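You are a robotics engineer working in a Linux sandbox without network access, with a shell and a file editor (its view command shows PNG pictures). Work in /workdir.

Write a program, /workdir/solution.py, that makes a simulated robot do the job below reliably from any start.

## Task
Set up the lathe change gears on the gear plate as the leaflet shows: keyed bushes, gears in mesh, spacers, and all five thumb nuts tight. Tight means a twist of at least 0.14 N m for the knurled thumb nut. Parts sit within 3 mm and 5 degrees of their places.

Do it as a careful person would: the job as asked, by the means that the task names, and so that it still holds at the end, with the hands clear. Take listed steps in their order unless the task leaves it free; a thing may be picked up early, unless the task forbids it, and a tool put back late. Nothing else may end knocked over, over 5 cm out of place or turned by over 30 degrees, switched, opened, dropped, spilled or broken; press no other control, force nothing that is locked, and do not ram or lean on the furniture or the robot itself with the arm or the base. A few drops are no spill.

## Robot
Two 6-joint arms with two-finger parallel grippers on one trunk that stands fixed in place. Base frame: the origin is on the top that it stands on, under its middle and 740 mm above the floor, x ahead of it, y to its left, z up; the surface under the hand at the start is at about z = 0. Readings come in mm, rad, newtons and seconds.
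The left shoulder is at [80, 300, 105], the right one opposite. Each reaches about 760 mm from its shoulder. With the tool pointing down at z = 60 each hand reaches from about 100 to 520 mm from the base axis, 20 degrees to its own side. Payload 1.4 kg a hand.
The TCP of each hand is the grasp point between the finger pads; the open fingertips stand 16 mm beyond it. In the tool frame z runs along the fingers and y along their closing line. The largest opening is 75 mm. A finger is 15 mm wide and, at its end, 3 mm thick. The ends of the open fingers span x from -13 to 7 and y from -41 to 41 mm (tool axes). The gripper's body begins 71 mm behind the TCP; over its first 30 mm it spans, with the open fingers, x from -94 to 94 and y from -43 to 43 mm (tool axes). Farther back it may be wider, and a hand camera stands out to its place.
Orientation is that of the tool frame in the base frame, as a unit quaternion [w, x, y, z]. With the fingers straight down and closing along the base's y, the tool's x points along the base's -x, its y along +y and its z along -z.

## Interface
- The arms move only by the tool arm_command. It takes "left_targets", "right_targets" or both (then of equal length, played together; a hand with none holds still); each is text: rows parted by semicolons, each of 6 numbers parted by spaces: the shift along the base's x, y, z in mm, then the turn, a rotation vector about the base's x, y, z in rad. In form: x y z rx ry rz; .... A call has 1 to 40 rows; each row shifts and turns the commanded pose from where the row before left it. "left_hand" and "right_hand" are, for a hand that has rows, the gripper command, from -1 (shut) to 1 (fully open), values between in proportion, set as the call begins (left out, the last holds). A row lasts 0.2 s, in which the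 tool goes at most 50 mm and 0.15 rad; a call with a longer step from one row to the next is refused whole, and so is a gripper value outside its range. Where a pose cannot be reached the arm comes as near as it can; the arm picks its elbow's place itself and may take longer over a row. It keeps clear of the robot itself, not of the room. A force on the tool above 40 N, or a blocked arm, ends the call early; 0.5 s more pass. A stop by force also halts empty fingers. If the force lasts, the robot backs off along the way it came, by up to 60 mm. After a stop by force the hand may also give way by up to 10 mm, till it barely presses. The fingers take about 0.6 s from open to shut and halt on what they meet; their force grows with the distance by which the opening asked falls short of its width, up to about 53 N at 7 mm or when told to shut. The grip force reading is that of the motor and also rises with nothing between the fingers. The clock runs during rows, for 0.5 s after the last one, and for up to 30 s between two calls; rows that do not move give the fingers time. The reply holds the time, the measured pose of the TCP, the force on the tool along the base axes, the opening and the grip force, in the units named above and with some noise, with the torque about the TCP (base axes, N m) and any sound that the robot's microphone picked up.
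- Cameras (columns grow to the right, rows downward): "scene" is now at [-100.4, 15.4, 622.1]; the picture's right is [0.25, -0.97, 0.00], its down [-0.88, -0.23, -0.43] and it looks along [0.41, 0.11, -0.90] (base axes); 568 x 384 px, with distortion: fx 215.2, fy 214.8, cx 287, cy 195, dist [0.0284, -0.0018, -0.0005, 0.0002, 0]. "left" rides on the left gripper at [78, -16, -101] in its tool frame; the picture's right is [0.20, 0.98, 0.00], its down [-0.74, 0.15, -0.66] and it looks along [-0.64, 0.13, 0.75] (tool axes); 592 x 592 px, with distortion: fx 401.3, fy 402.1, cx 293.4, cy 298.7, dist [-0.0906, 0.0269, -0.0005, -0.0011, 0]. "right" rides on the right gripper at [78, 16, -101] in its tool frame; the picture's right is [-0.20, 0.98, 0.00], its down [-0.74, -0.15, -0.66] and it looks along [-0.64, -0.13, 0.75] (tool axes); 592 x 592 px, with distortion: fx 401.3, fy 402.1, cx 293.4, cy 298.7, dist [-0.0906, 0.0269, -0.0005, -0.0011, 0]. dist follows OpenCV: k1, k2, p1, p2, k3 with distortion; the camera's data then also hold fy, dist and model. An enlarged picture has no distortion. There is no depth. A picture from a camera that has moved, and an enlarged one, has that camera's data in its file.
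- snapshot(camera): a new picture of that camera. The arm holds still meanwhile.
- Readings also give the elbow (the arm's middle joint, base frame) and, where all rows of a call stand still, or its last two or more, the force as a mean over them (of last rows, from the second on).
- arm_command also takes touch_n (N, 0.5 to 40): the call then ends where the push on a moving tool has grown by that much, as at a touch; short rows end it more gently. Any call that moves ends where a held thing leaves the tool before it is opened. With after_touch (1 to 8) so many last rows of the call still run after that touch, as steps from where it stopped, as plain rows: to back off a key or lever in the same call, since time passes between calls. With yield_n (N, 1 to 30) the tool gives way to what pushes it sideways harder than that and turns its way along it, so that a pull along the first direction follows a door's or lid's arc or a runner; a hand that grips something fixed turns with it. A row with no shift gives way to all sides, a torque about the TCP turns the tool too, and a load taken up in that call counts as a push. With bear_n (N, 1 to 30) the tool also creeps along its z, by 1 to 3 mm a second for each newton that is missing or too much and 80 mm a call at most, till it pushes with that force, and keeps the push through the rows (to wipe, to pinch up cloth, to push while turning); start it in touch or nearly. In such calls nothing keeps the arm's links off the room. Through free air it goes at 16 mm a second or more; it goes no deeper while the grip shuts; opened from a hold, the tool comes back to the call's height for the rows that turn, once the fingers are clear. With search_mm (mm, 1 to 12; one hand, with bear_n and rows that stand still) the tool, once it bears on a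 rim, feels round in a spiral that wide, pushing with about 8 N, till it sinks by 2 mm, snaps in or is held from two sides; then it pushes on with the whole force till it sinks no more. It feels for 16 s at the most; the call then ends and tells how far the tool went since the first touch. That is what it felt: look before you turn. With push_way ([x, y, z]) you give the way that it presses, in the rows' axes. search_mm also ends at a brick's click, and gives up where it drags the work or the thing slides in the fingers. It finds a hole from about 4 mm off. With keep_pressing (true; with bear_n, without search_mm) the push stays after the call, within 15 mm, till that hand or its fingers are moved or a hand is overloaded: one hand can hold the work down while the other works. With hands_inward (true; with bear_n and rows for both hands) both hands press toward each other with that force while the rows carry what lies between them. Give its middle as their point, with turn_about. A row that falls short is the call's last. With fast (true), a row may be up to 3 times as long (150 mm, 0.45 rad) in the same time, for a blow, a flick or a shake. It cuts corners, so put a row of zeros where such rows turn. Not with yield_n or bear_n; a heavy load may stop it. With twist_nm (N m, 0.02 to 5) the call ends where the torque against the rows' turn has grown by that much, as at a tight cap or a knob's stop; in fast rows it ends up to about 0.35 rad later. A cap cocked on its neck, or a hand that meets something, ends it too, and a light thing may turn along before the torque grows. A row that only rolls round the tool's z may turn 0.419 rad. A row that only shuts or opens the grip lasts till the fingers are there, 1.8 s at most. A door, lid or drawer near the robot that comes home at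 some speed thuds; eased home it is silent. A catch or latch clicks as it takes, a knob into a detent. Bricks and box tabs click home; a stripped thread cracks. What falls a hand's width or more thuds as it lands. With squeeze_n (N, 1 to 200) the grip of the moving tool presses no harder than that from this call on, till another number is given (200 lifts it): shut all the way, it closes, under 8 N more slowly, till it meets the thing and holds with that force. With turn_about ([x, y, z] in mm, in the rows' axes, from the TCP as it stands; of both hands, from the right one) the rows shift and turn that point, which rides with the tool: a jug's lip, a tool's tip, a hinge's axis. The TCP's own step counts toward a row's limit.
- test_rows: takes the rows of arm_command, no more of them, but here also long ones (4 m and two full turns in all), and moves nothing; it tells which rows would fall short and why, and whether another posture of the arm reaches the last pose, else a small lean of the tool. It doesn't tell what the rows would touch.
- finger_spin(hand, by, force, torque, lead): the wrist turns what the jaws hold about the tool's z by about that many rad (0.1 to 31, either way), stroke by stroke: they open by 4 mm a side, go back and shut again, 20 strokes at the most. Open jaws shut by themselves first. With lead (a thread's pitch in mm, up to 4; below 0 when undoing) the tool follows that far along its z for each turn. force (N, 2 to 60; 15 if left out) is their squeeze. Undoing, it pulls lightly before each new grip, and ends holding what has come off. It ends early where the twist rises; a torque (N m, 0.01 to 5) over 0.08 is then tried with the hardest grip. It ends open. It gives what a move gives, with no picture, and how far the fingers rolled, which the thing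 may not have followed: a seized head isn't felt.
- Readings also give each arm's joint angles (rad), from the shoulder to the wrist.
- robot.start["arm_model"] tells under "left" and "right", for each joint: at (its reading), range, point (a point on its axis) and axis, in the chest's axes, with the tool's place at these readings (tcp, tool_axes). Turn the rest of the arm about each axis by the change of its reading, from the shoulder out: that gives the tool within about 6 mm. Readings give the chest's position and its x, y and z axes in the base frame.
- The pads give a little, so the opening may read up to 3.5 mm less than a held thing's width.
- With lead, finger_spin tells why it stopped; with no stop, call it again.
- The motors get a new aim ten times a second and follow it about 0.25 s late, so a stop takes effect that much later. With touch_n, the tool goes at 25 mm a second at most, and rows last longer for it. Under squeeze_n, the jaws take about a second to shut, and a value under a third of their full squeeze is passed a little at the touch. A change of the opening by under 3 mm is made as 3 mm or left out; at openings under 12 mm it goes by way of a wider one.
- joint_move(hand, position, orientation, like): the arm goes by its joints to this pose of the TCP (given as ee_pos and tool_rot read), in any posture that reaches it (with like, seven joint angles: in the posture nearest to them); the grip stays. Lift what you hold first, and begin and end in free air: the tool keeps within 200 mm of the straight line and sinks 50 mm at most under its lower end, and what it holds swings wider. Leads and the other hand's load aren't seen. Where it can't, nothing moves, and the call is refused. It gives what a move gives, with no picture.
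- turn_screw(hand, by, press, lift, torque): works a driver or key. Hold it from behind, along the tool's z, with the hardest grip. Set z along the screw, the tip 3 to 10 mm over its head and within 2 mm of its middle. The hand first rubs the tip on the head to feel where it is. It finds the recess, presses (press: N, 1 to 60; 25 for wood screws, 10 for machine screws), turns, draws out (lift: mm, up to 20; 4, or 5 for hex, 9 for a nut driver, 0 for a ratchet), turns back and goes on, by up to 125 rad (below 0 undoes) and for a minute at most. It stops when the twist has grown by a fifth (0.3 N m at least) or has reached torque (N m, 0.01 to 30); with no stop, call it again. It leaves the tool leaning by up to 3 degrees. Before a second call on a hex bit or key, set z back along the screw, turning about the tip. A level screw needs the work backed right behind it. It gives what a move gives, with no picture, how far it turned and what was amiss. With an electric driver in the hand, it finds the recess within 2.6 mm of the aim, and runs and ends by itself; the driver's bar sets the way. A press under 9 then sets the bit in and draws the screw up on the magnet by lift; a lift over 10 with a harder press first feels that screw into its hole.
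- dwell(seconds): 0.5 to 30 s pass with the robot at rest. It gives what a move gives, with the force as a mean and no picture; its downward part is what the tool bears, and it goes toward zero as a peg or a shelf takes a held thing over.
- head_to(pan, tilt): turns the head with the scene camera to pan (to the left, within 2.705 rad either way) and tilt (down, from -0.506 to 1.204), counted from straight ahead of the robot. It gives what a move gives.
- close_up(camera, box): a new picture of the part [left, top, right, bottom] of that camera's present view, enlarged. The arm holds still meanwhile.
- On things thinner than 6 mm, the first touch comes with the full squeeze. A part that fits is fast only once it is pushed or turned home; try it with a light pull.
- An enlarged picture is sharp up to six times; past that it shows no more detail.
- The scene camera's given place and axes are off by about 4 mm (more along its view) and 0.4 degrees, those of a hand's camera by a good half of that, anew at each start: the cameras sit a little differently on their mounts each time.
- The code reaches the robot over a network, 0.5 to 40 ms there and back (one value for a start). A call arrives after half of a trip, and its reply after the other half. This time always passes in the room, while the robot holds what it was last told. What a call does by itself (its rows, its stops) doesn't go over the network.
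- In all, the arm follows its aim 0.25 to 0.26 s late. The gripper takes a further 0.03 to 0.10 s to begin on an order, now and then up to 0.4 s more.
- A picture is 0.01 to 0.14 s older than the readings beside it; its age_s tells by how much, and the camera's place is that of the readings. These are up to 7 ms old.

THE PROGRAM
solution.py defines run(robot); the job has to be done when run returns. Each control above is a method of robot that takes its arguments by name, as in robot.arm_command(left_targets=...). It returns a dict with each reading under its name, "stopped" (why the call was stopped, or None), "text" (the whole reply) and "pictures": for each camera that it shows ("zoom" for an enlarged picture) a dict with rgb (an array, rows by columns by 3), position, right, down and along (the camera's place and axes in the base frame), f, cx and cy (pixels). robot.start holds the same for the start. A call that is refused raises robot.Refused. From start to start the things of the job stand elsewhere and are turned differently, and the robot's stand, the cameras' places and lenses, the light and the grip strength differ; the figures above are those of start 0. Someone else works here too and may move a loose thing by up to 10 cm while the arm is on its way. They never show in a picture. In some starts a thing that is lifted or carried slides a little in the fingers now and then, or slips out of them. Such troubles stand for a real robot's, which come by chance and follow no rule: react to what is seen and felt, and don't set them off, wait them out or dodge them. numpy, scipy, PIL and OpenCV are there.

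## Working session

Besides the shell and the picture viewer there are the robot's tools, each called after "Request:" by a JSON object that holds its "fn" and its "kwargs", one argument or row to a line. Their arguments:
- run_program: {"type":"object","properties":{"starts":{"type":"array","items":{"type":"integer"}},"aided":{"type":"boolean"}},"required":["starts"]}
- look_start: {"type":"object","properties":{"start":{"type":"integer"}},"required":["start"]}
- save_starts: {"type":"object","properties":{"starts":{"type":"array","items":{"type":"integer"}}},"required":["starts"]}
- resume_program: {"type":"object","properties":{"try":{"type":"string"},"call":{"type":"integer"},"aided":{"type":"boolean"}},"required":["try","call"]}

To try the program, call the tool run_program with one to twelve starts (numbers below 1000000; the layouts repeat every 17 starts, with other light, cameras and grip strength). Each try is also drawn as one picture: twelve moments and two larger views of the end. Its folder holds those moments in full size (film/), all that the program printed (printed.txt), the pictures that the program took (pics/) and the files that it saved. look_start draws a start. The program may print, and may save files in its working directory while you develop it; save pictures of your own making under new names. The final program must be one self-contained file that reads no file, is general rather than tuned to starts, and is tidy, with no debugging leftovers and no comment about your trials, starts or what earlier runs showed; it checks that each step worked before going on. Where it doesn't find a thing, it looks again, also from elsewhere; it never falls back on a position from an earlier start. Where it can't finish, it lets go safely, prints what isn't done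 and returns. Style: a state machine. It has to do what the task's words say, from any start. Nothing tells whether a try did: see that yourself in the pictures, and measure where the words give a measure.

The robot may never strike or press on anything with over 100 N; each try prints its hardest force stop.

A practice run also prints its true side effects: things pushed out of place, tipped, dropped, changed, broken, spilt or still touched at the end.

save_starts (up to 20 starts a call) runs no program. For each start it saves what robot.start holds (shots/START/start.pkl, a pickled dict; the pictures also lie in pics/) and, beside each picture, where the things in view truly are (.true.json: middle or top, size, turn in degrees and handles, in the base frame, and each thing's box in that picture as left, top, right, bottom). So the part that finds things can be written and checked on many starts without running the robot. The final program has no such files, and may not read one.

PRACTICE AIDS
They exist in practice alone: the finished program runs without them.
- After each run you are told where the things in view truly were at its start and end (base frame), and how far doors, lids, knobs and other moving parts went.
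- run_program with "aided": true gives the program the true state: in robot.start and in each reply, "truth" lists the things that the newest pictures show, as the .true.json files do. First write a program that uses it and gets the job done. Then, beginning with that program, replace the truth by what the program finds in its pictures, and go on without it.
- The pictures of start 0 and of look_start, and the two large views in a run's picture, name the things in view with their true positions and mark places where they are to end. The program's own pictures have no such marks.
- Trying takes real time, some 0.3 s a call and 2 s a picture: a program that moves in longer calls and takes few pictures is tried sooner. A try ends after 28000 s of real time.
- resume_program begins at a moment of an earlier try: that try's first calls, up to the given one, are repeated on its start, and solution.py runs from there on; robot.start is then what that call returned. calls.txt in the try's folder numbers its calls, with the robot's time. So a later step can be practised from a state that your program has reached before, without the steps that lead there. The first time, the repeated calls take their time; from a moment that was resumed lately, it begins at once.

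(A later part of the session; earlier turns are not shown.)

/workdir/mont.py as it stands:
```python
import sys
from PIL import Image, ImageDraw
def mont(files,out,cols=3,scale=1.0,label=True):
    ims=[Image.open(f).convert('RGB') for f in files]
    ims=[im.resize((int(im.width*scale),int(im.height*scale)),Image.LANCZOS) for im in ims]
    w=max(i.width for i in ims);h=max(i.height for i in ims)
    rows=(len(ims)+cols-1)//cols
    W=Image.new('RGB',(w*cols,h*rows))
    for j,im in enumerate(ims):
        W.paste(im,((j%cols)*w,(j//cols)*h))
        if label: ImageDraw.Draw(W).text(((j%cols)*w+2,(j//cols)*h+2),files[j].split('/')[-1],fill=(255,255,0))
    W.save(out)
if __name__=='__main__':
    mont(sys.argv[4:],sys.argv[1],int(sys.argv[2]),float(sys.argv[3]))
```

View /workdir/tmp/m.png

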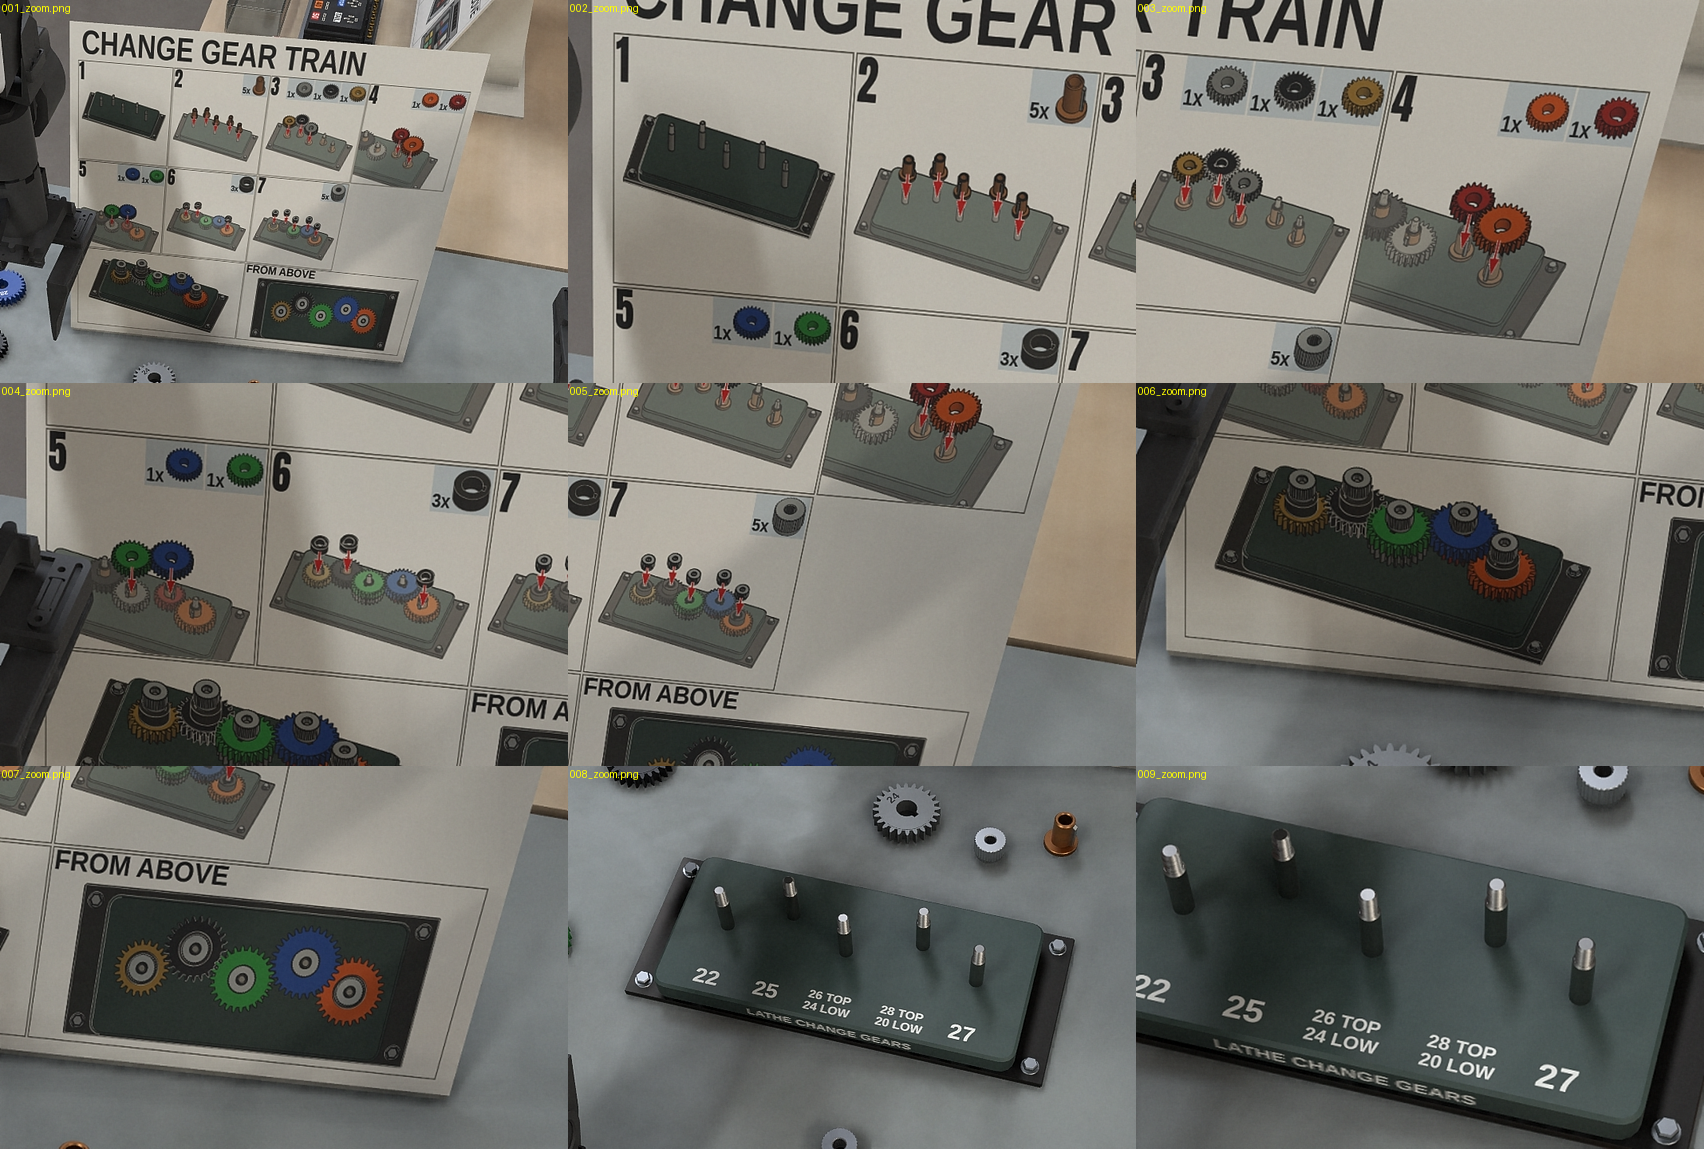

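```bash
cd /workdir && python3 -c "
import json,pickle,numpy as np,cv2
W=np.full((1000*3//2,1600,3),255,np.uint8)
for i in range(17):
    t=json.load(open(f'shots/{i}/pics/000_scene.true.json'))['things']
    s=pickle.load(open(f'shots/{i}/start.pkl','rb'))
    p=s['pictures']['scene']
    print(i,p['position'],p['f'],s['head pan, tilt'],s['left_ee_pos'],s['right_ee_pos'],s['chest position'],s['pictures']['left']['f'],s['pictures']['left']['dist'][:2],p['rgb'].shape,s['pictures']['left']['rgb'].shape, set(round(x['foot_top_z'][0]) for x in t), sorted(set(x['name'] for x in t)-{'keyed bush','change gear','gear spacer','knurled thumb nut'}))
    ox,oy=(i%4)*400+200,(i//4)*300+220
    f=lambda x,y:(int(ox-y*.27),int(oy-x*.27))
    cv2.rectangle(W,((i%4)*400,(i//4)*300),((i%4)*400+399,(i//4)*300+299),(0,0,0))
    cv2.putText(W,str(i),((i%4)*400+5,(i//4)*300+20),0,.6,(0,0,0))
    for y in(300,-300):
        cv2.circle(W,f(60,y),12,(0,0,0),2); cv2.circle(W,f(60,y),int(520*.27),(200,200,200),1); cv2.circle(W,f(60,y),int(120*.27),(200,200,200),1)
    cv2.circle(W,f(0,0),10,(128,0,0),2)
    for x in t:
        c={'keyed bush':(0,100,200),'change gear':(0,160,0),'gear spacer':(0,0,0),'knurled thumb nut':(150,150,150)}.get(x['name'],(255,0,255))
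        cv2.circle(W,f(*x['centre'][:2]),int(x['size'][0]*.135+.5),c,-1)
cv2.imwrite('tmp/m.png',W)
"
```

```text
0 [-100.4   15.4  622.1] 215.2 [0.253, 1.131] [395.7, 295.0, 109.0] [398.5, -295.5, 118.8] [0.0, -0.0, 105.1] 401.3 [-0.0906  0.0269] (384, 568, 3) (592, 592, 3) {0} []
1 [-93.9  16.4 628.4] 258.5 [0.243, 1.033] [397.1, 295.1, 113.0] [397.3, -295.3, 119.2] [0.1, -0.0, 104.8] 401.3 [-0.0906  0.0269] (384, 568, 3) (592, 592, 3) {0} []
2 [-98.3  -2.  622.4] 212.3 [-0.031, 1.127] [398.1, 295.5, 112.2] [396.8, -295.7, 118.9] [0.0, 0.1, 105.0] 401.3 [-0.0906  0.0269] (384, 568, 3) (592, 592, 3) {0} []
3 [-99.5  -7.7 621.7] 281.0 [-0.126, 1.138] [395.9, 298.5, 113.3] [398.0, -295.3, 119.1] [0.0, 0.0, 105.0] 401.3 [-0.0906  0.0269] (384, 568, 3) (592, 592, 3) {0} []
4 [-96.7   8.9 624.3] 212.9 [0.14, 1.096] [392.7, 295.3, 116.7] [398.7, -300.6, 122.2] [-0.0, -0.0, 104.8] 401.3 [-0.0906  0.0269] (384, 568, 3) (592, 592, 3) {0} []
5 [-97.8  20.2 625.7] 244.8 [0.314, 1.075] [397.3, 295.1, 113.3] [395.3, -295.6, 120.1] [-0.1, 0.1, 105.0] 401.3 [-0.0906  0.0269] (384, 568, 3) (592, 592, 3) {0} []
6 [-95.3  10.7 625.8] 216.7 [0.164, 1.072] [391.9, 295.2, 113.5] [397.5, -294.9, 119.2] [0.0, 0.1, 105.0] 401.3 [-0.0906  0.0269] (384, 568, 3) (592, 592, 3) {0} []
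7 [-101.9   -0.8  619.4] 275.0 [-0.014, 1.176] [397.6, 295.6, 117.5] [395.3, -296.2, 124.4] [0.0, -0.1, 105.0] 401.3 [-0.0906  0.0269] (384, 568, 3) (592, 592, 3) {0} []
8 [-87.1  16.7 636.1] 238.2 [0.225, 0.927] [395.6, 295.3, 112.7] [397.1, -295.8, 119.2] [0.1, 0.2, 105.1] 401.3 [-0.0906  0.0269] (384, 568, 3) (592, 592, 3) {0} []
9 [-99.5  18.2 623.7] 225.5 [0.291, 1.107] [397.9, 295.2, 117.5] [379.1, -406.0, 123.4] [0.0, -0.0, 105.1] 401.3 [-0.0906  0.0269] (384, 568, 3) (592, 592, 3) {0} []
10 [-90.2  -2.8 630.3] 294.3 [-0.04, 1.005] [395.9, 295.3, 113.1] [200.8, -624.5, 116.3] [-0.1, 0.1, 104.9] 401.3 [-0.0906  0.0269] (384, 568, 3) (592, 592, 3) {0} []
11 [-91.   18.3 631.9] 219.7 [0.26, 0.983] [396.5, 295.3, 116.7] [396.2, -295.8, 123.2] [-0.1, 0.1, 105.0] 401.3 [-0.0906  0.0269] (384, 568, 3) (592, 592, 3) {0} []
12 [-91.7  12.1 629.6] 277.5 [0.176, 1.016] [398.4, 294.7, 109.4] [399.1, -295.3, 119.3] [0.0, 0.0, 105.0] 401.3 [-0.0906  0.0269] (384, 568, 3) (592, 592, 3) {0} []
13 [-97.2  10.7 624.1] 265.9 [0.169, 1.1] [394.3, 295.7, 122.4] [397.2, -298.0, 125.0] [-0.0, -0.1, 104.9] 401.3 [-0.0906  0.0269] (384, 568, 3) (592, 592, 3) {0} []
14 [-92.6  19.9 625.5] 241.9 [0.286, 1.03] [396.3, 295.2, 112.9] [396.7, -295.9, 119.4] [0.2, -0.1, 105.1] 401.3 [-0.0906  0.0269] (384, 568, 3) (592, 592, 3) {0} []
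15 [-97.    5.4 623.6] 225.0 [0.086, 1.107] [396.7, 294.4, 112.5] [395.8, -295.3, 119.7] [0.1, 0.0, 105.1] 401.3 [-0.0906  0.0269] (384, 568, 3) (592, 592, 3) {0} []
16 [-98.6  21.3 625.2] 250.6 [0.335, 1.08] [398.2, 295.1, 121.1] [395.9, -300.8, 120.7] [0.1, -0.1, 104.9] 401.3 [-0.0906  0.0269] (384, 568, 3) (592, 592, 3) {0} []
```

View /workdir/tmp/m.png

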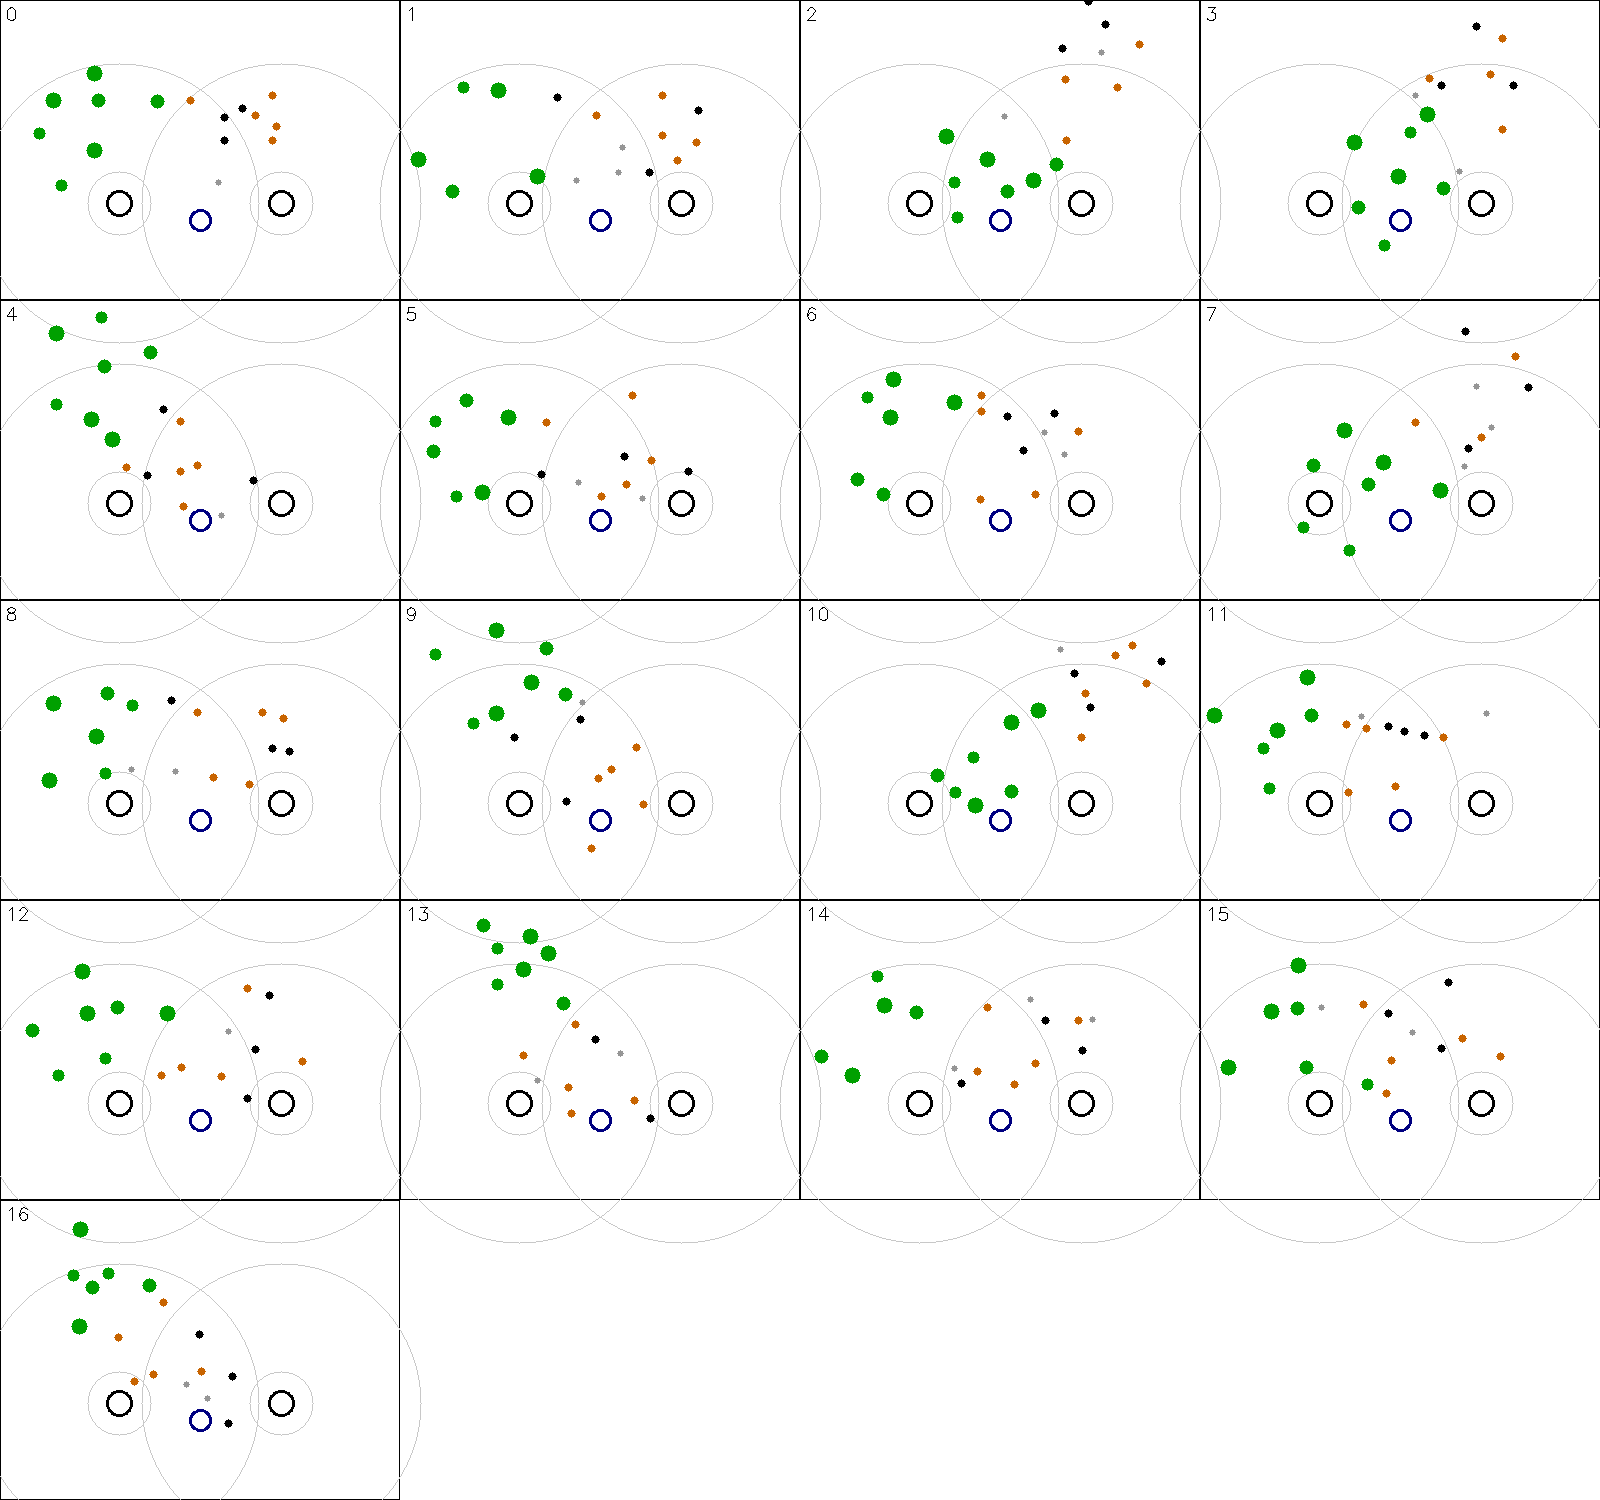

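```bash
cd /workdir && cat > solution.py <<'EOF'
import numpy as np, pickle, time, os
def run(robot):
    log=open('log.txt','w')
    def P(*a): print(*a,file=log,flush=True)
    P(os.getcwd())
    def T(name,**k):
        t=time.time()
        try: r=getattr(robot,name)(**k)
        except robot.Refused as e:
            P(name,k,'REFUSED',e); return
        P('==',name,k,round(time.time()-t,2),list(r['pictures']), [x for x in r if x not in robot.start])
        P(r['text'])
        return r
    T('close_up',camera='right',box=[258,8,358,108])
    T('close_up',camera='right',box=[418,66,518,166])
    T('close_up',camera='right',box=[492,100,592,200])
    T('close_up',camera='right',box=[313,210,413,310])
    T('close_up',camera='left',box=[357,195,457,295])
    T('arm_command',left_targets=';'.join(['-20 -40 5 0 0 0']*4))
    T('snapshot',camera='left')
    T('arm_command',left_targets=';'.join(['0 0 0 0 0 0']*4),left_hand=-1)
    T('snapshot',camera='left')
    T('test_rows',left_targets='400 0 0 0 0 0')
    T('joint_move',hand='right',position=[200,-70,80],orientation=[0,0,1,0])
    T('snapshot',camera='right')
    T('snapshot',camera='scene')
    T('close_up',camera='scene',box=[180,20,480,220])
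    T('head_to',pan=0.0,tilt=0.9)
    T('dwell',seconds=1)
EOF
```

```text
(no output)
```

Request:
{"fn": "run_program", "kwargs": {
  "starts": [0]
}}

```text
start 0: the program ran to its end; ended at 8 s after 16 calls; force stops 0; side effects: none; picture: runs/004_start0/film.png
truly, at the start (base frame, mm): keyed bush middle [294.0, -270.0, 14.0], turned -38.0 degrees; change gear middle [128.0, 513.0, 6.0], turned 17.0 degrees; gear spacer middle [378.0, -91.0, 6.0], turned 87.0 degrees; keyed bush middle [387.0, -207.0, 14.0], turned -148.0 degrees; change gear middle [441.0, 376.0, 6.0], turned 164.0 degrees; gear spacer middle [294.0, -90.0, 6.0], turned -117.0 degrees; keyed bush middle [444.0, 37.0, 14.0], turned -105.0 degrees; change gear middle [439.0, 157.0, 6.0], turned -119.0 degrees; change gear middle [256.0, 390.0, 6.0], turned -91.0 degrees; keyed bush middle [347.0, -283.0, 14.0], turned 150.0 degrees; change gear middle [321.0, 595.0, 6.0], turned -90.0 degrees; change gear middle [543.0, 391.0, 6.0], turned 28.0 degrees; keyed bush middle [460.0, -267.0, 14.0], turned 157.0 degrees; change gear middle [443.0, 542.0, 6.0], turned -8.0 degrees; gear spacer middle [412.0, -157.0, 6.0], turned 19.0 degrees; knurled thumb nut middle [139.0, -70.0, 8.0], turned -176.0 degrees
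truly, at the end (base frame, mm): keyed bush middle [294.0, -270.0, 14.0], turned -38.0 degrees; change gear middle [128.0, 513.0, 6.0], turned 17.0 degrees; gear spacer middle [378.0, -91.0, 6.0], turned 87.0 degrees; keyed bush middle [387.0, -207.0, 14.0], turned -148.0 degrees; change gear middle [441.0, 376.0, 6.0], turned 164.0 degrees; gear spacer middle [294.0, -90.0, 6.0], turned -117.0 degrees; keyed bush middle [444.0, 37.0, 14.0], turned -105.0 degrees; change gear middle [439.0, 157.0, 6.0], turned -119.0 degrees; change gear middle [256.0, 390.0, 6.0], turned -91.0 degrees; keyed bush middle [347.0, -283.0, 14.0], turned 150.0 degrees; change gear middle [321.0, 595.0, 6.0], turned -90.0 degrees; change gear middle [543.0, 391.0, 6.0], turned 28.0 degrees; keyed bush middle [460.0, -267.0, 14.0], turned 157.0 degrees; gear spacer middle [412.0, -157.0, 6.0], turned 19.0 degrees; knurled thumb nut middle [139.0, -70.0, 8.0], turned -176.0 degrees; knurled thumb nut middle [326.0, -177.0, 8.0], turned -53.0 degrees
```

```bash
cd /workdir && ls runs/004_start0 runs/004_start0/pics; grep -v -E "^(chest|head pan|left_elbow|right_elbow|right_mom|left_mom)" runs/004_start0/log.txt | cut -c1-300; python3 mont.py tmp/m.png 3 1 $(ls runs/004_start0/pics/*.png | grep -v /000_ | head -9)
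```

```text
runs/004_start0:
calls.txt
film
film.png
log.txt
pics
printed.txt
solution.py

runs/004_start0/pics:
000_left.json
000_left.png
000_right.json
000_right.png
000_scene.json
000_scene.png
001_zoom.json
001_zoom.png
002_zoom.json
002_zoom.png
003_zoom.json
003_zoom.png
004_zoom.json
004_zoom.png
005_zoom.json
005_zoom.png
007_left.json
007_left.png
009_left.json
009_left.png
012_right.json
012_right.png
013_scene.json
013_scene.png
014_zoom.json
014_zoom.png
/workdir/runs/004_start0
== close_up {'camera': 'right', 'box': [258, 8, 358, 108]} 0.76 ['zoom'] ['5.41 times; it has an f, cx and cy of its own']
5.41 times; it has an f, cx and cy of its own
== close_up {'camera': 'right', 'box': [418, 66, 518, 166]} 0.59 ['zoom'] ['5.37 times; it has an f, cx and cy of its own']
5.37 times; it has an f, cx and cy of its own
== close_up {'camera': 'right', 'box': [492, 100, 592, 200]} 0.56 ['zoom'] ['5.18 times; it has an f, cx and cy of its own']
5.18 times; it has an f, cx and cy of its own
== close_up {'camera': 'right', 'box': [313, 210, 413, 310]} 0.6 ['zoom'] ['5.83 times; it has an f, cx and cy of its own']
5.83 times; it has an f, cx and cy of its own
== close_up {'camera': 'left', 'box': [357, 195, 457, 295]} 0.65 ['zoom'] ['5.72 times; it has an f, cx and cy of its own']
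5.72 times; it has an f, cx and cy of its own
== arm_command {'left_targets': '-20 -40 5 0 0 0;-20 -40 5 0 0 0;-20 -40 5 0 0 0;-20 -40 5 0 0 0'} 0.7 [] ["left joints allow a turn about the tool's z of"]
clock: 1.6
left_ee_pos: [316.1, 137.5, 125.5]
left_tool_rot: [-0.016, 0.001, 1.0, -0.003]
left_wrist_force: [3.7, -0.6, -1.4]
left_grip_width: 75.1
left_grasp_force: 0.0
left_joint angles: [0.487, 0.29, 0.0, 1.497, 1.381, 1.552, 0.485]
right_ee_pos: [398.6, -295.2, 118.8]
right_tool_rot: [-0.013, 0.002, 1.0, 0.004]
right_wrist_force: [1.0, 0.4, 0.2]
right_grip_width: 75.1
right_grasp_force: 0.0
right_joint angles: [0.009, 0.461, 0.0, 1.286, 1.421, 1.562, 0.012]
left joints allow a turn about the tool's z of: [2.618, -1.571]
== snapshot {'camera': 'left'} 0.93 ['left'] ['taken']
taken
== arm_command {'left_targets': '0 0 0 0 0 0;0 0 0 0 0 0;0 0 0 0 0 0;0 0 0 0 0 0', 'left_hand': -1} 0.94 [] ['left_mean force', 'right_mean force', "left joints allow a turn about the tool's z of"]
clock: 3.4
left_ee_pos: [315.3, 137.6, 126.1]
left_tool_rot: [-0.017, 0.001, 1.0, -0.002]
left_wrist_force: [1.7, -0.3, -1.4]
left_mean force: [1.8, -0.66, -0.32]
left_grip_width: 0.0
left_grasp_force: 41.0
left_joint angles: [0.489, 0.288, 0.0, 1.496, 1.384, 1.552, 0.487]
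right_ee_pos: [398.6, -295.3, 118.8]
right_tool_rot: [-0.013, 0.002, 1.0, 0.004]
right_wrist_force: [0.3, 0.5, -0.5]
right_mean force: [0.11, 0.18, -0.01]
right_grip_width: 75.1
right_grasp_force: 0.1
right_joint angles: [0.009, 0.461, 0.0, 1.286, 1.421, 1.562, 0.012]
left joints allow a turn about the tool's z of: [2.618, -1.571]
== snapshot {'camera': 'left'} 0.8 ['left'] ['taken']
taken
== test_rows {'left_targets': '400 0 0 0 0 0'} 0.21 [] ['left hand would fall short']
left hand would fall short: row 1 (row 1: joint 4 at its end (1 is at the shoulder); short by 317.0 mm and 0.0 rad; no clear posture reaches the last pose from here)
== joint_move {'hand': 'right', 'position': [200, -70, 80], 'orientation': [0, 0, 1, 0]} 0.9 [] []
clock: 4.8
left_ee_pos: [315.3, 137.6, 126.1]
left_tool_rot: [-0.017, 0.001, 1.0, -0.003]
left_wrist_force: [2.4, -0.4, 0.0]
left_grip_width: 0.0
left_grasp_force: 41.0
left_joint angles: [0.489, 0.288, 0.0, 1.496, 1.384, 1.552, 0.487]
right_ee_pos: [200.6, -68.4, 79.4]
right_tool_rot: [-0.006, 0.0, 1.0, 0.0]
right_wrist_force: [2.2, 0.8, 1.3]
right_grip_width: 75.1
right_grasp_force: 0.1
right_joint angles: [0.892, 0.115, 0.0, 1.887, 1.147, 1.56, 0.892]
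== snapshot {'camera': 'right'} 0.97 ['right'] ['taken']
taken
== snapshot {'camera': 'scene'} 0.56 ['scene'] ['taken']
taken
== close_up {'camera': 'scene', 'box': [180, 20, 480, 220]} 0.69 ['zoom'] ['1.92 times; it has an f, cx and cy of its own']
1.92 times; it has an f, cx and cy of its own
== head_to {'pan': 0.0, 'tilt': 0.9} 0.55 [] []
clock: 6.1
left_ee_pos: [315.3, 137.6, 126.2]
left_tool_rot: [-0.017, 0.001, 1.0, -0.003]
left_wrist_force: [2.0, -0.8, -0.7]
left_grip_width: 0.0
left_grasp_force: 40.7
left_joint angles: [0.489, 0.288, 0.0, 1.496, 1.384, 1.552, 0.487]
right_ee_pos: [200.2, -68.7, 79.5]
right_tool_rot: [-0.007, -0.001, 1.0, 0.0]
right_wrist_force: [2.6, 2.6, 1.5]
right_grip_width: 75.1
right_grasp_force: 0.1
right_joint angles: [0.892, 0.115, 0.0, 1.888, 1.148, 1.56, 0.89]
== dwell {'seconds': 1} 0.74 [] ['left_mean force', 'right_mean force']
clock: 7.7
left_ee_pos: [315.3, 137.6, 126.2]
left_tool_rot: [-0.017, 0.001, 1.0, -0.003]
left_wrist_force: [1.8, -0.9, -0.8]
left_mean force: [1.78, -0.95, -0.49]
left_grip_width: 0.0
left_grasp_force: 40.8
left_joint angles: [0.489, 0.288, 0.0, 1.496, 1.384, 1.552, 0.487]
right_ee_pos: [200.1, -68.7, 79.4]
right_tool_rot: [-0.007, -0.001, 1.0, 0.0]
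right_wrist_force: [2.0, 2.1, 0.7]
right_mean force: [2.61, 2.19, 1.16]
right_grip_width: 75.1
right_grasp_force: 0.1
right_joint angles: [0.892, 0.115, 0.0, 1.888, 1.148, 1.56, 0.89]
```

View /workdir/tmp/m.png

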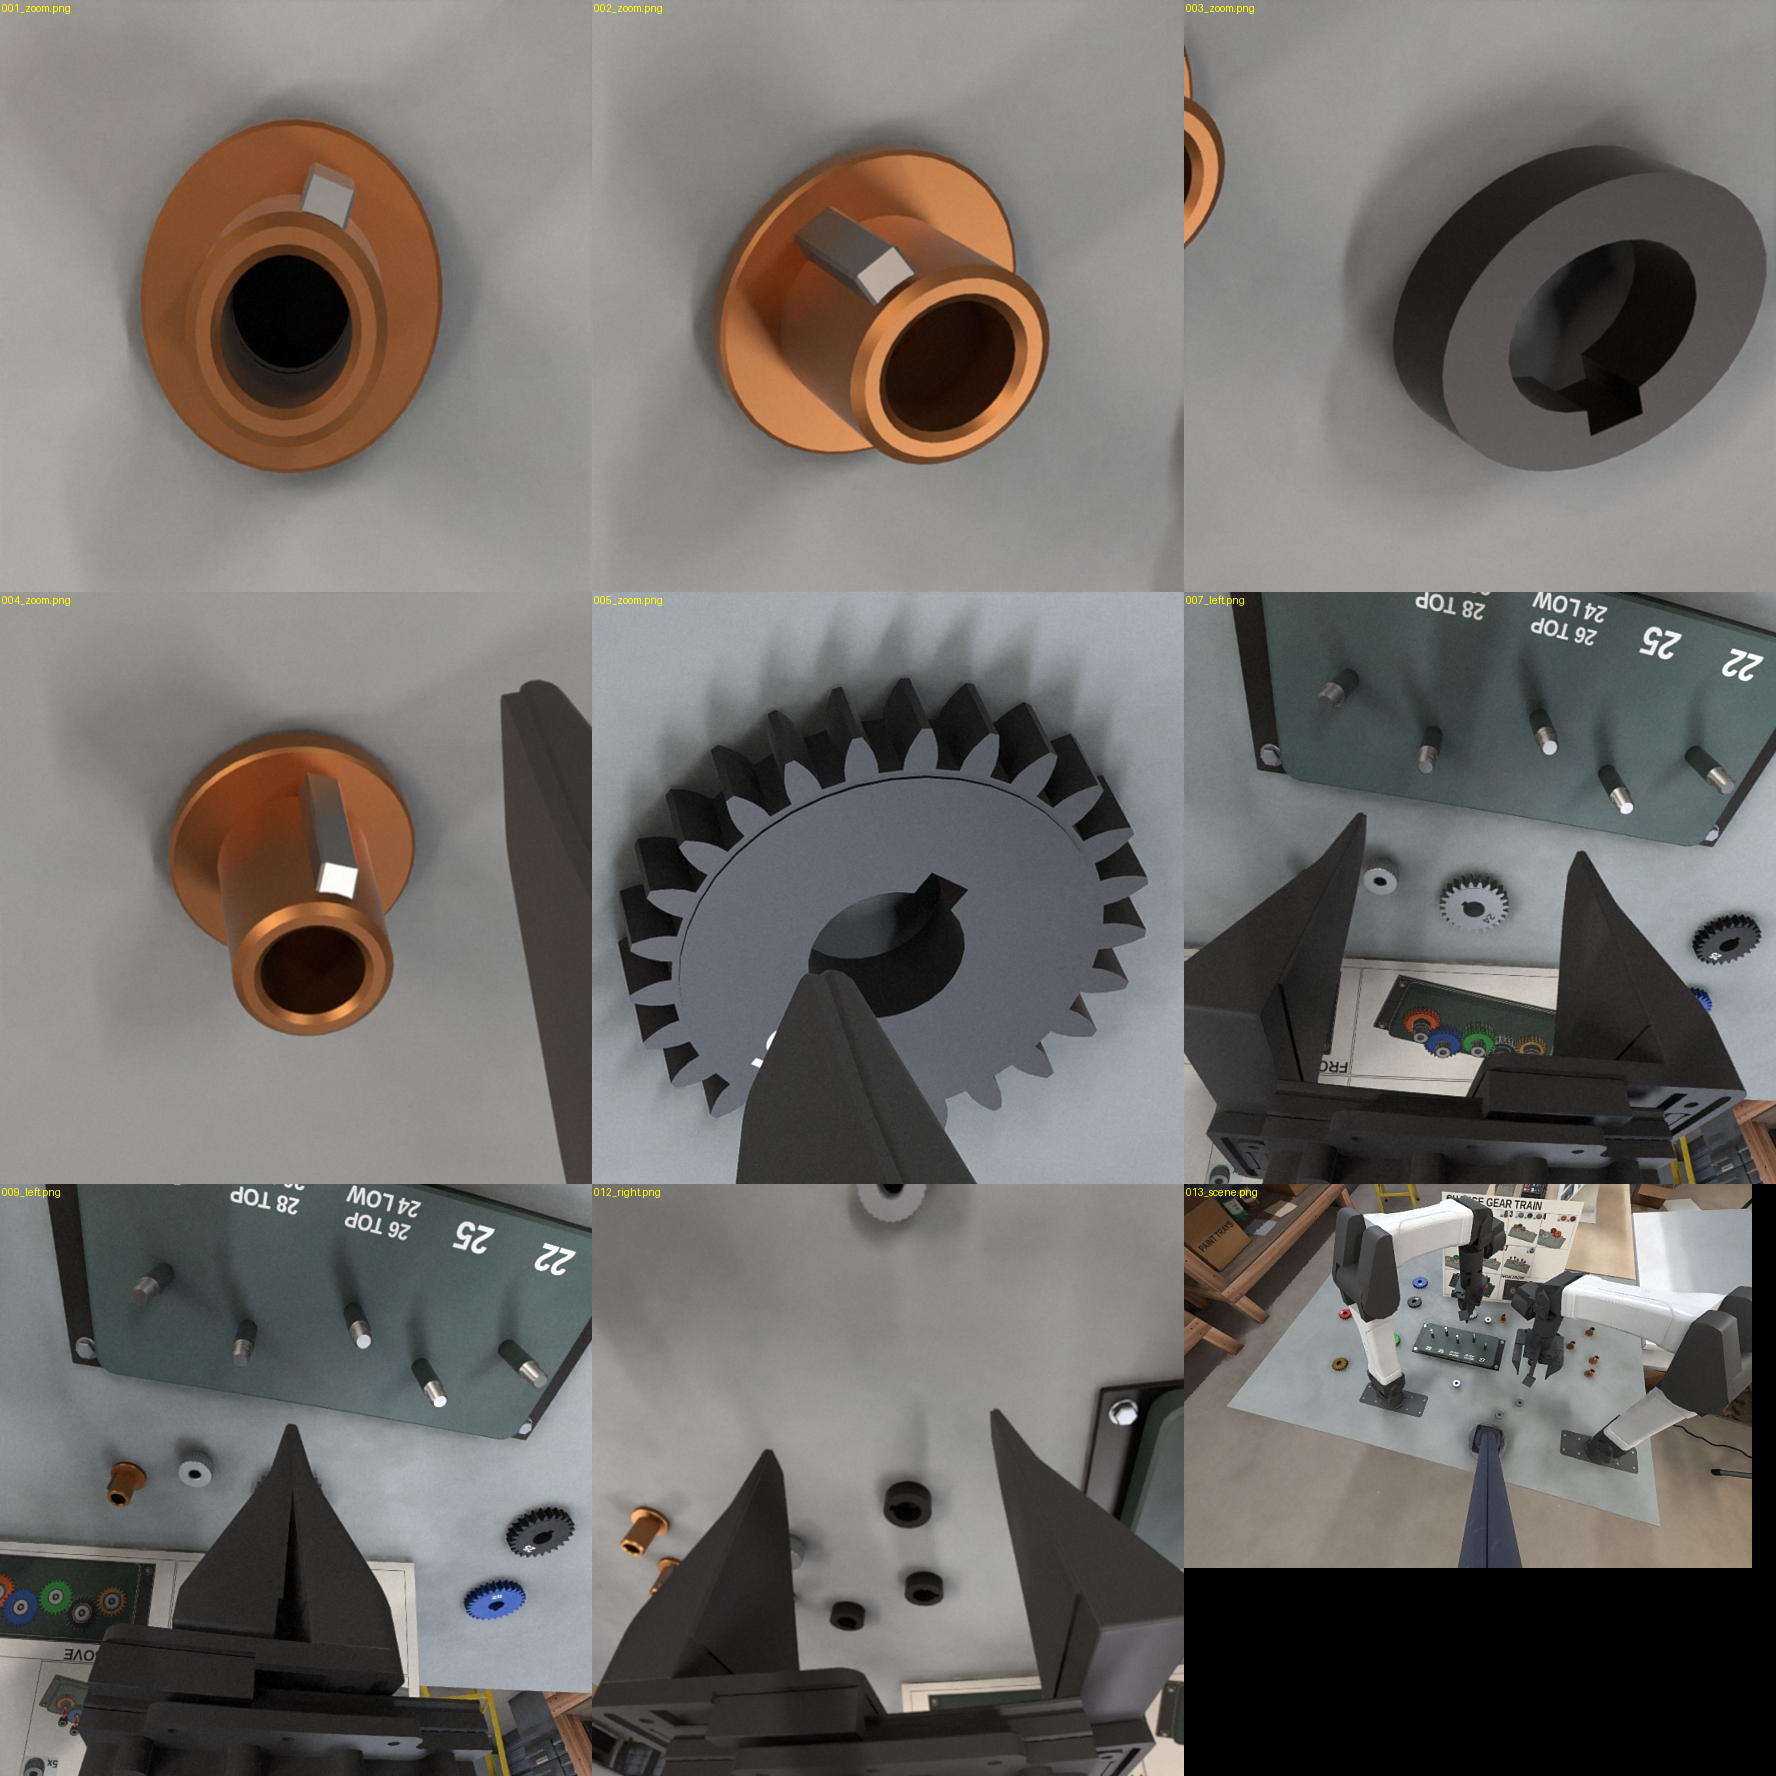

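```bash
mkdir -p /workdir/dev && cd /workdir && cat > dev/base.py <<'EOF'
import numpy as np, pickle, time, cv2, json
from scipy.spatial.transform import Rotation as Rot
R0=np.diag([-1.,1,-1])
def Rz(a): return Rot.from_rotvec([0,0,a]).as_matrix()
def rv(v): return Rot.from_rotvec(v).as_matrix()
def vr(R): return Rot.from_matrix(R).as_rotvec()
def q2R(q): return Rot.from_quat([q[1],q[2],q[3],q[0]]).as_matrix()
def R2q(R):
    q=Rot.from_matrix(R).as_quat(); return [float(q[3]),float(q[0]),float(q[1]),float(q[2])]
def T_(R,p):
    T=np.eye(4);T[:3,:3]=R;T[:3,3]=p;return T
inv=np.linalg.inv
class Rec:
    def __init__(s,robot):
        s.robot=robot; s.log=[]; s.last=robot.start; s.n=0; s.tag=''
        s.f=open('log.txt','w')
        s.add('start',{},robot.start)
    def P(s,*a): print(*a,file=s.f,flush=True)
    def add(s,name,k,r):
        d={a:b for a,b in r.items() if a!='pictures'}
        d['pictures']={c:{a:b for a,b in p.items() if a!='rgb'} for c,p in r['pictures'].items()}
        if 'left_ee_pos' in r: s.last=d
        s.log.append(dict(n=s.n,name=name,args=k,r=d,last=s.last,tag=s.tag))
    def __call__(s,name,**k):
        s.n+=1
        try: r=getattr(s.robot,name)(**k)
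        except s.robot.Refused as e:
            s.P(s.n,name,'REFUSED',e); return None
        s.add(name,k,r)
        if r['stopped']: s.P(s.n,name,'stopped',r['stopped'])
        return r
    def pose(s,h): return T_(q2R(s.last[h+'_tool_rot']),s.last[h+'_ee_pos'])
    def rows(s,h,rows,**k):
        return s('arm_command',**{h+'_targets':';'.join(' '.join('%.5f'%x for x in r) for r in rows)},**k)
    def save(s): pickle.dump(s.log,open('log.pkl','wb'))
def load(run):
    L=pickle.load(open(f'/workdir/runs/{run}/log.pkl','rb'))
    for e in L:
        for c,p in e['r']['pictures'].items():
            p['file']=f'/workdir/runs/{run}/pics/{e["n"]:03d}_{c}.png'
    return L
def camT(p):
    R=np.c_[p['right'],p['down'],p['along']];u,_,v=np.linalg.svd(R)
    return T_(u@v,p['position'])
def KD(p):
    return np.array([[p['f'],0,p['cx']],[0,p.get('fy',p['f']),p['cy']],[0,0,1.]]),np.array(p.get('dist',np.zeros(5)),float)
EOF
cat > solution.py <<'EOF'
import sys; sys.path.insert(0,'/workdir/dev')
from base import *
def run(robot):
    r=Rec(robot); rng=np.random.default_rng(0)
    r('close_up',camera='scene',box=[225,125,325,192])
    for h,base in (('left',300),('right',-300)):
        cmd=T_(R0,[330,base*.9,170.])
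        r('joint_move',hand=h,position=list(cmd[:3,3]),orientation=R2q(cmd[:3,:3]))
        def go(T):
            nonlocal cmd
            d=T[:3,3]-cmd[:3,3]; w=vr(T[:3,:3]@cmd[:3,:3].T)
            n=int(max(np.linalg.norm(d)/30,np.linalg.norm(w)/.12))+1
            r.rows(h,[np.r_[d,w]/n]*n+[np.zeros(6)]*2); cmd=T
            r.log[-1]['cmd']=T
        for i in range(45 if h=='left' else 25):
            p=np.array([rng.uniform(250,340),rng.uniform(50,230) if h=='left' else rng.uniform(20,120),rng.uniform(105,170)])
            az=np.arctan2(p[1]-base,p[0]-60)
            yaw=az+rng.uniform(-1.5,1.5) if h=='left' else az+rng.uniform(-1.7,.8)
            t=rng.normal(size=3)*[.15,.15,0]*(i%2)
            go(T_(rv(t)@Rz(yaw)@R0,p))
            r('snapshot',camera=h)
            if h=='left': r('close_up',camera=h,box=[170,20,420,270])
        go(T_(R0,[330,base*1.2,170.]))
    r.save()
EOF
```

```text
(no output)
```

Request:
{"fn": "run_program", "kwargs": {
  "starts": [0],
  "aided": true
}}

```text
start 0: the program ran to its end; ended at 197 s after 190 calls; force stops 0; side effects: none; picture: runs/005_start0/film.png
truly, at the start (base frame, mm): keyed bush middle [294.0, -270.0, 14.0], turned -38.0 degrees; change gear middle [128.0, 513.0, 6.0], turned 17.0 degrees; gear spacer middle [378.0, -91.0, 6.0], turned 87.0 degrees; keyed bush middle [387.0, -207.0, 14.0], turned -148.0 degrees; change gear middle [441.0, 376.0, 6.0], turned 164.0 degrees; gear spacer middle [294.0, -90.0, 6.0], turned -117.0 degrees; keyed bush middle [444.0, 37.0, 14.0], turned -105.0 degrees; change gear middle [439.0, 157.0, 6.0], turned -119.0 degrees; change gear middle [256.0, 390.0, 6.0], turned -91.0 degrees; keyed bush middle [347.0, -283.0, 14.0],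 turned 150.0 degrees; change gear middle [321.0, 595.0, 6.0], turned -90.0 degrees; change gear middle [543.0, 391.0, 6.0], turned 28.0 degrees; keyed bush middle [460.0, -267.0, 14.0], turned 157.0 degrees; change gear middle [443.0, 542.0, 6.0], turned -8.0 degrees; gear spacer middle [412.0, -157.0, 6.0], turned 19.0 degrees; knurled thumb nut middle [139.0, -70.0, 8.0], turned -176.0 degrees
truly, at the end (base frame, mm): keyed bush middle [294.0, -270.0, 14.0], turned -38.0 degrees; change gear middle [128.0, 513.0, 6.0], turned 17.0 degrees; gear spacer middle [378.0, -91.0, 6.0], turned 87.0 degrees; keyed bush middle [387.0, -207.0, 14.0], turned -148.0 degrees; change gear middle [441.0, 376.0, 6.0], turned 164.0 degrees; gear spacer middle [294.0, -90.0, 6.0], turned -117.0 degrees; keyed bush middle [444.0, 37.0, 14.0], turned -105.0 degrees; change gear middle [439.0, 157.0, 6.0], turned -119.0 degrees; change gear middle [256.0, 390.0, 6.0], turned -91.0 degrees; keyed bush middle [347.0, -283.0, 14.0], turned 150.0 degrees; change gear middle [543.0, 391.0, 6.0], turned 28.0 degrees; keyed bush middle [460.0, -267.0, 14.0], turned 157.0 degrees; change gear middle [443.0, 542.0, 6.0], turned -8.0 degrees; gear spacer middle [412.0, -157.0, 6.0], turned 19.0 degrees; knurled thumb nut middle [139.0, -70.0, 8.0], turned -176.0 degrees; knurled thumb nut middle [326.0, -177.0, 8.0], turned -53.0 degrees
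```

```bash
cd /workdir; cat runs/005_start0/log.txt; python3 mont.py tmp/m.png 6 .4 $(ls runs/005_start0/pics/*_left.png | head -24); python3 -c "
import sys; sys.path.insert(0,'dev')
from base import *
L=load('005_start0')
names=set()
for e in L:
    for t in e['r'].get('truth',[]): names.add(t['name'])
print(names, L[3]['r'].keys(), L[2]['r'].keys())
"
```

```text
{'gear spacer', 'keyed bush', 'knurled thumb nut', 'change gear'} dict_keys(['stopped', 'text', 'clock', 'left_ee_pos', 'left_tool_rot', 'left_wrist_force', 'left_mean force', 'left_moment', 'left_grip_width', 'left_grasp_force', 'left_joint angles', 'left_elbow', 'right_ee_pos', 'right_tool_rot', 'right_wrist_force', 'right_mean force', 'right_moment', 'right_grip_width', 'right_grasp_force', 'right_joint angles', 'right_elbow', "left joints allow a turn about the tool's z of", 'chest position', 'chest axes', 'head pan, tilt', 'truth', 'pictures']) dict_keys(['stopped', 'text', 'clock', 'left_ee_pos', 'left_tool_rot', 'left_wrist_force', 'left_moment', 'left_grip_width', 'left_grasp_force', 'left_joint angles', 'left_elbow', 'right_ee_pos', 'right_tool_rot', 'right_wrist_force', 'right_moment', 'right_grip_width', 'right_grasp_force', 'right_joint angles', 'right_elbow', 'chest position', 'chest axes', 'head pan, tilt', 'truth', 'pictures'])
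```

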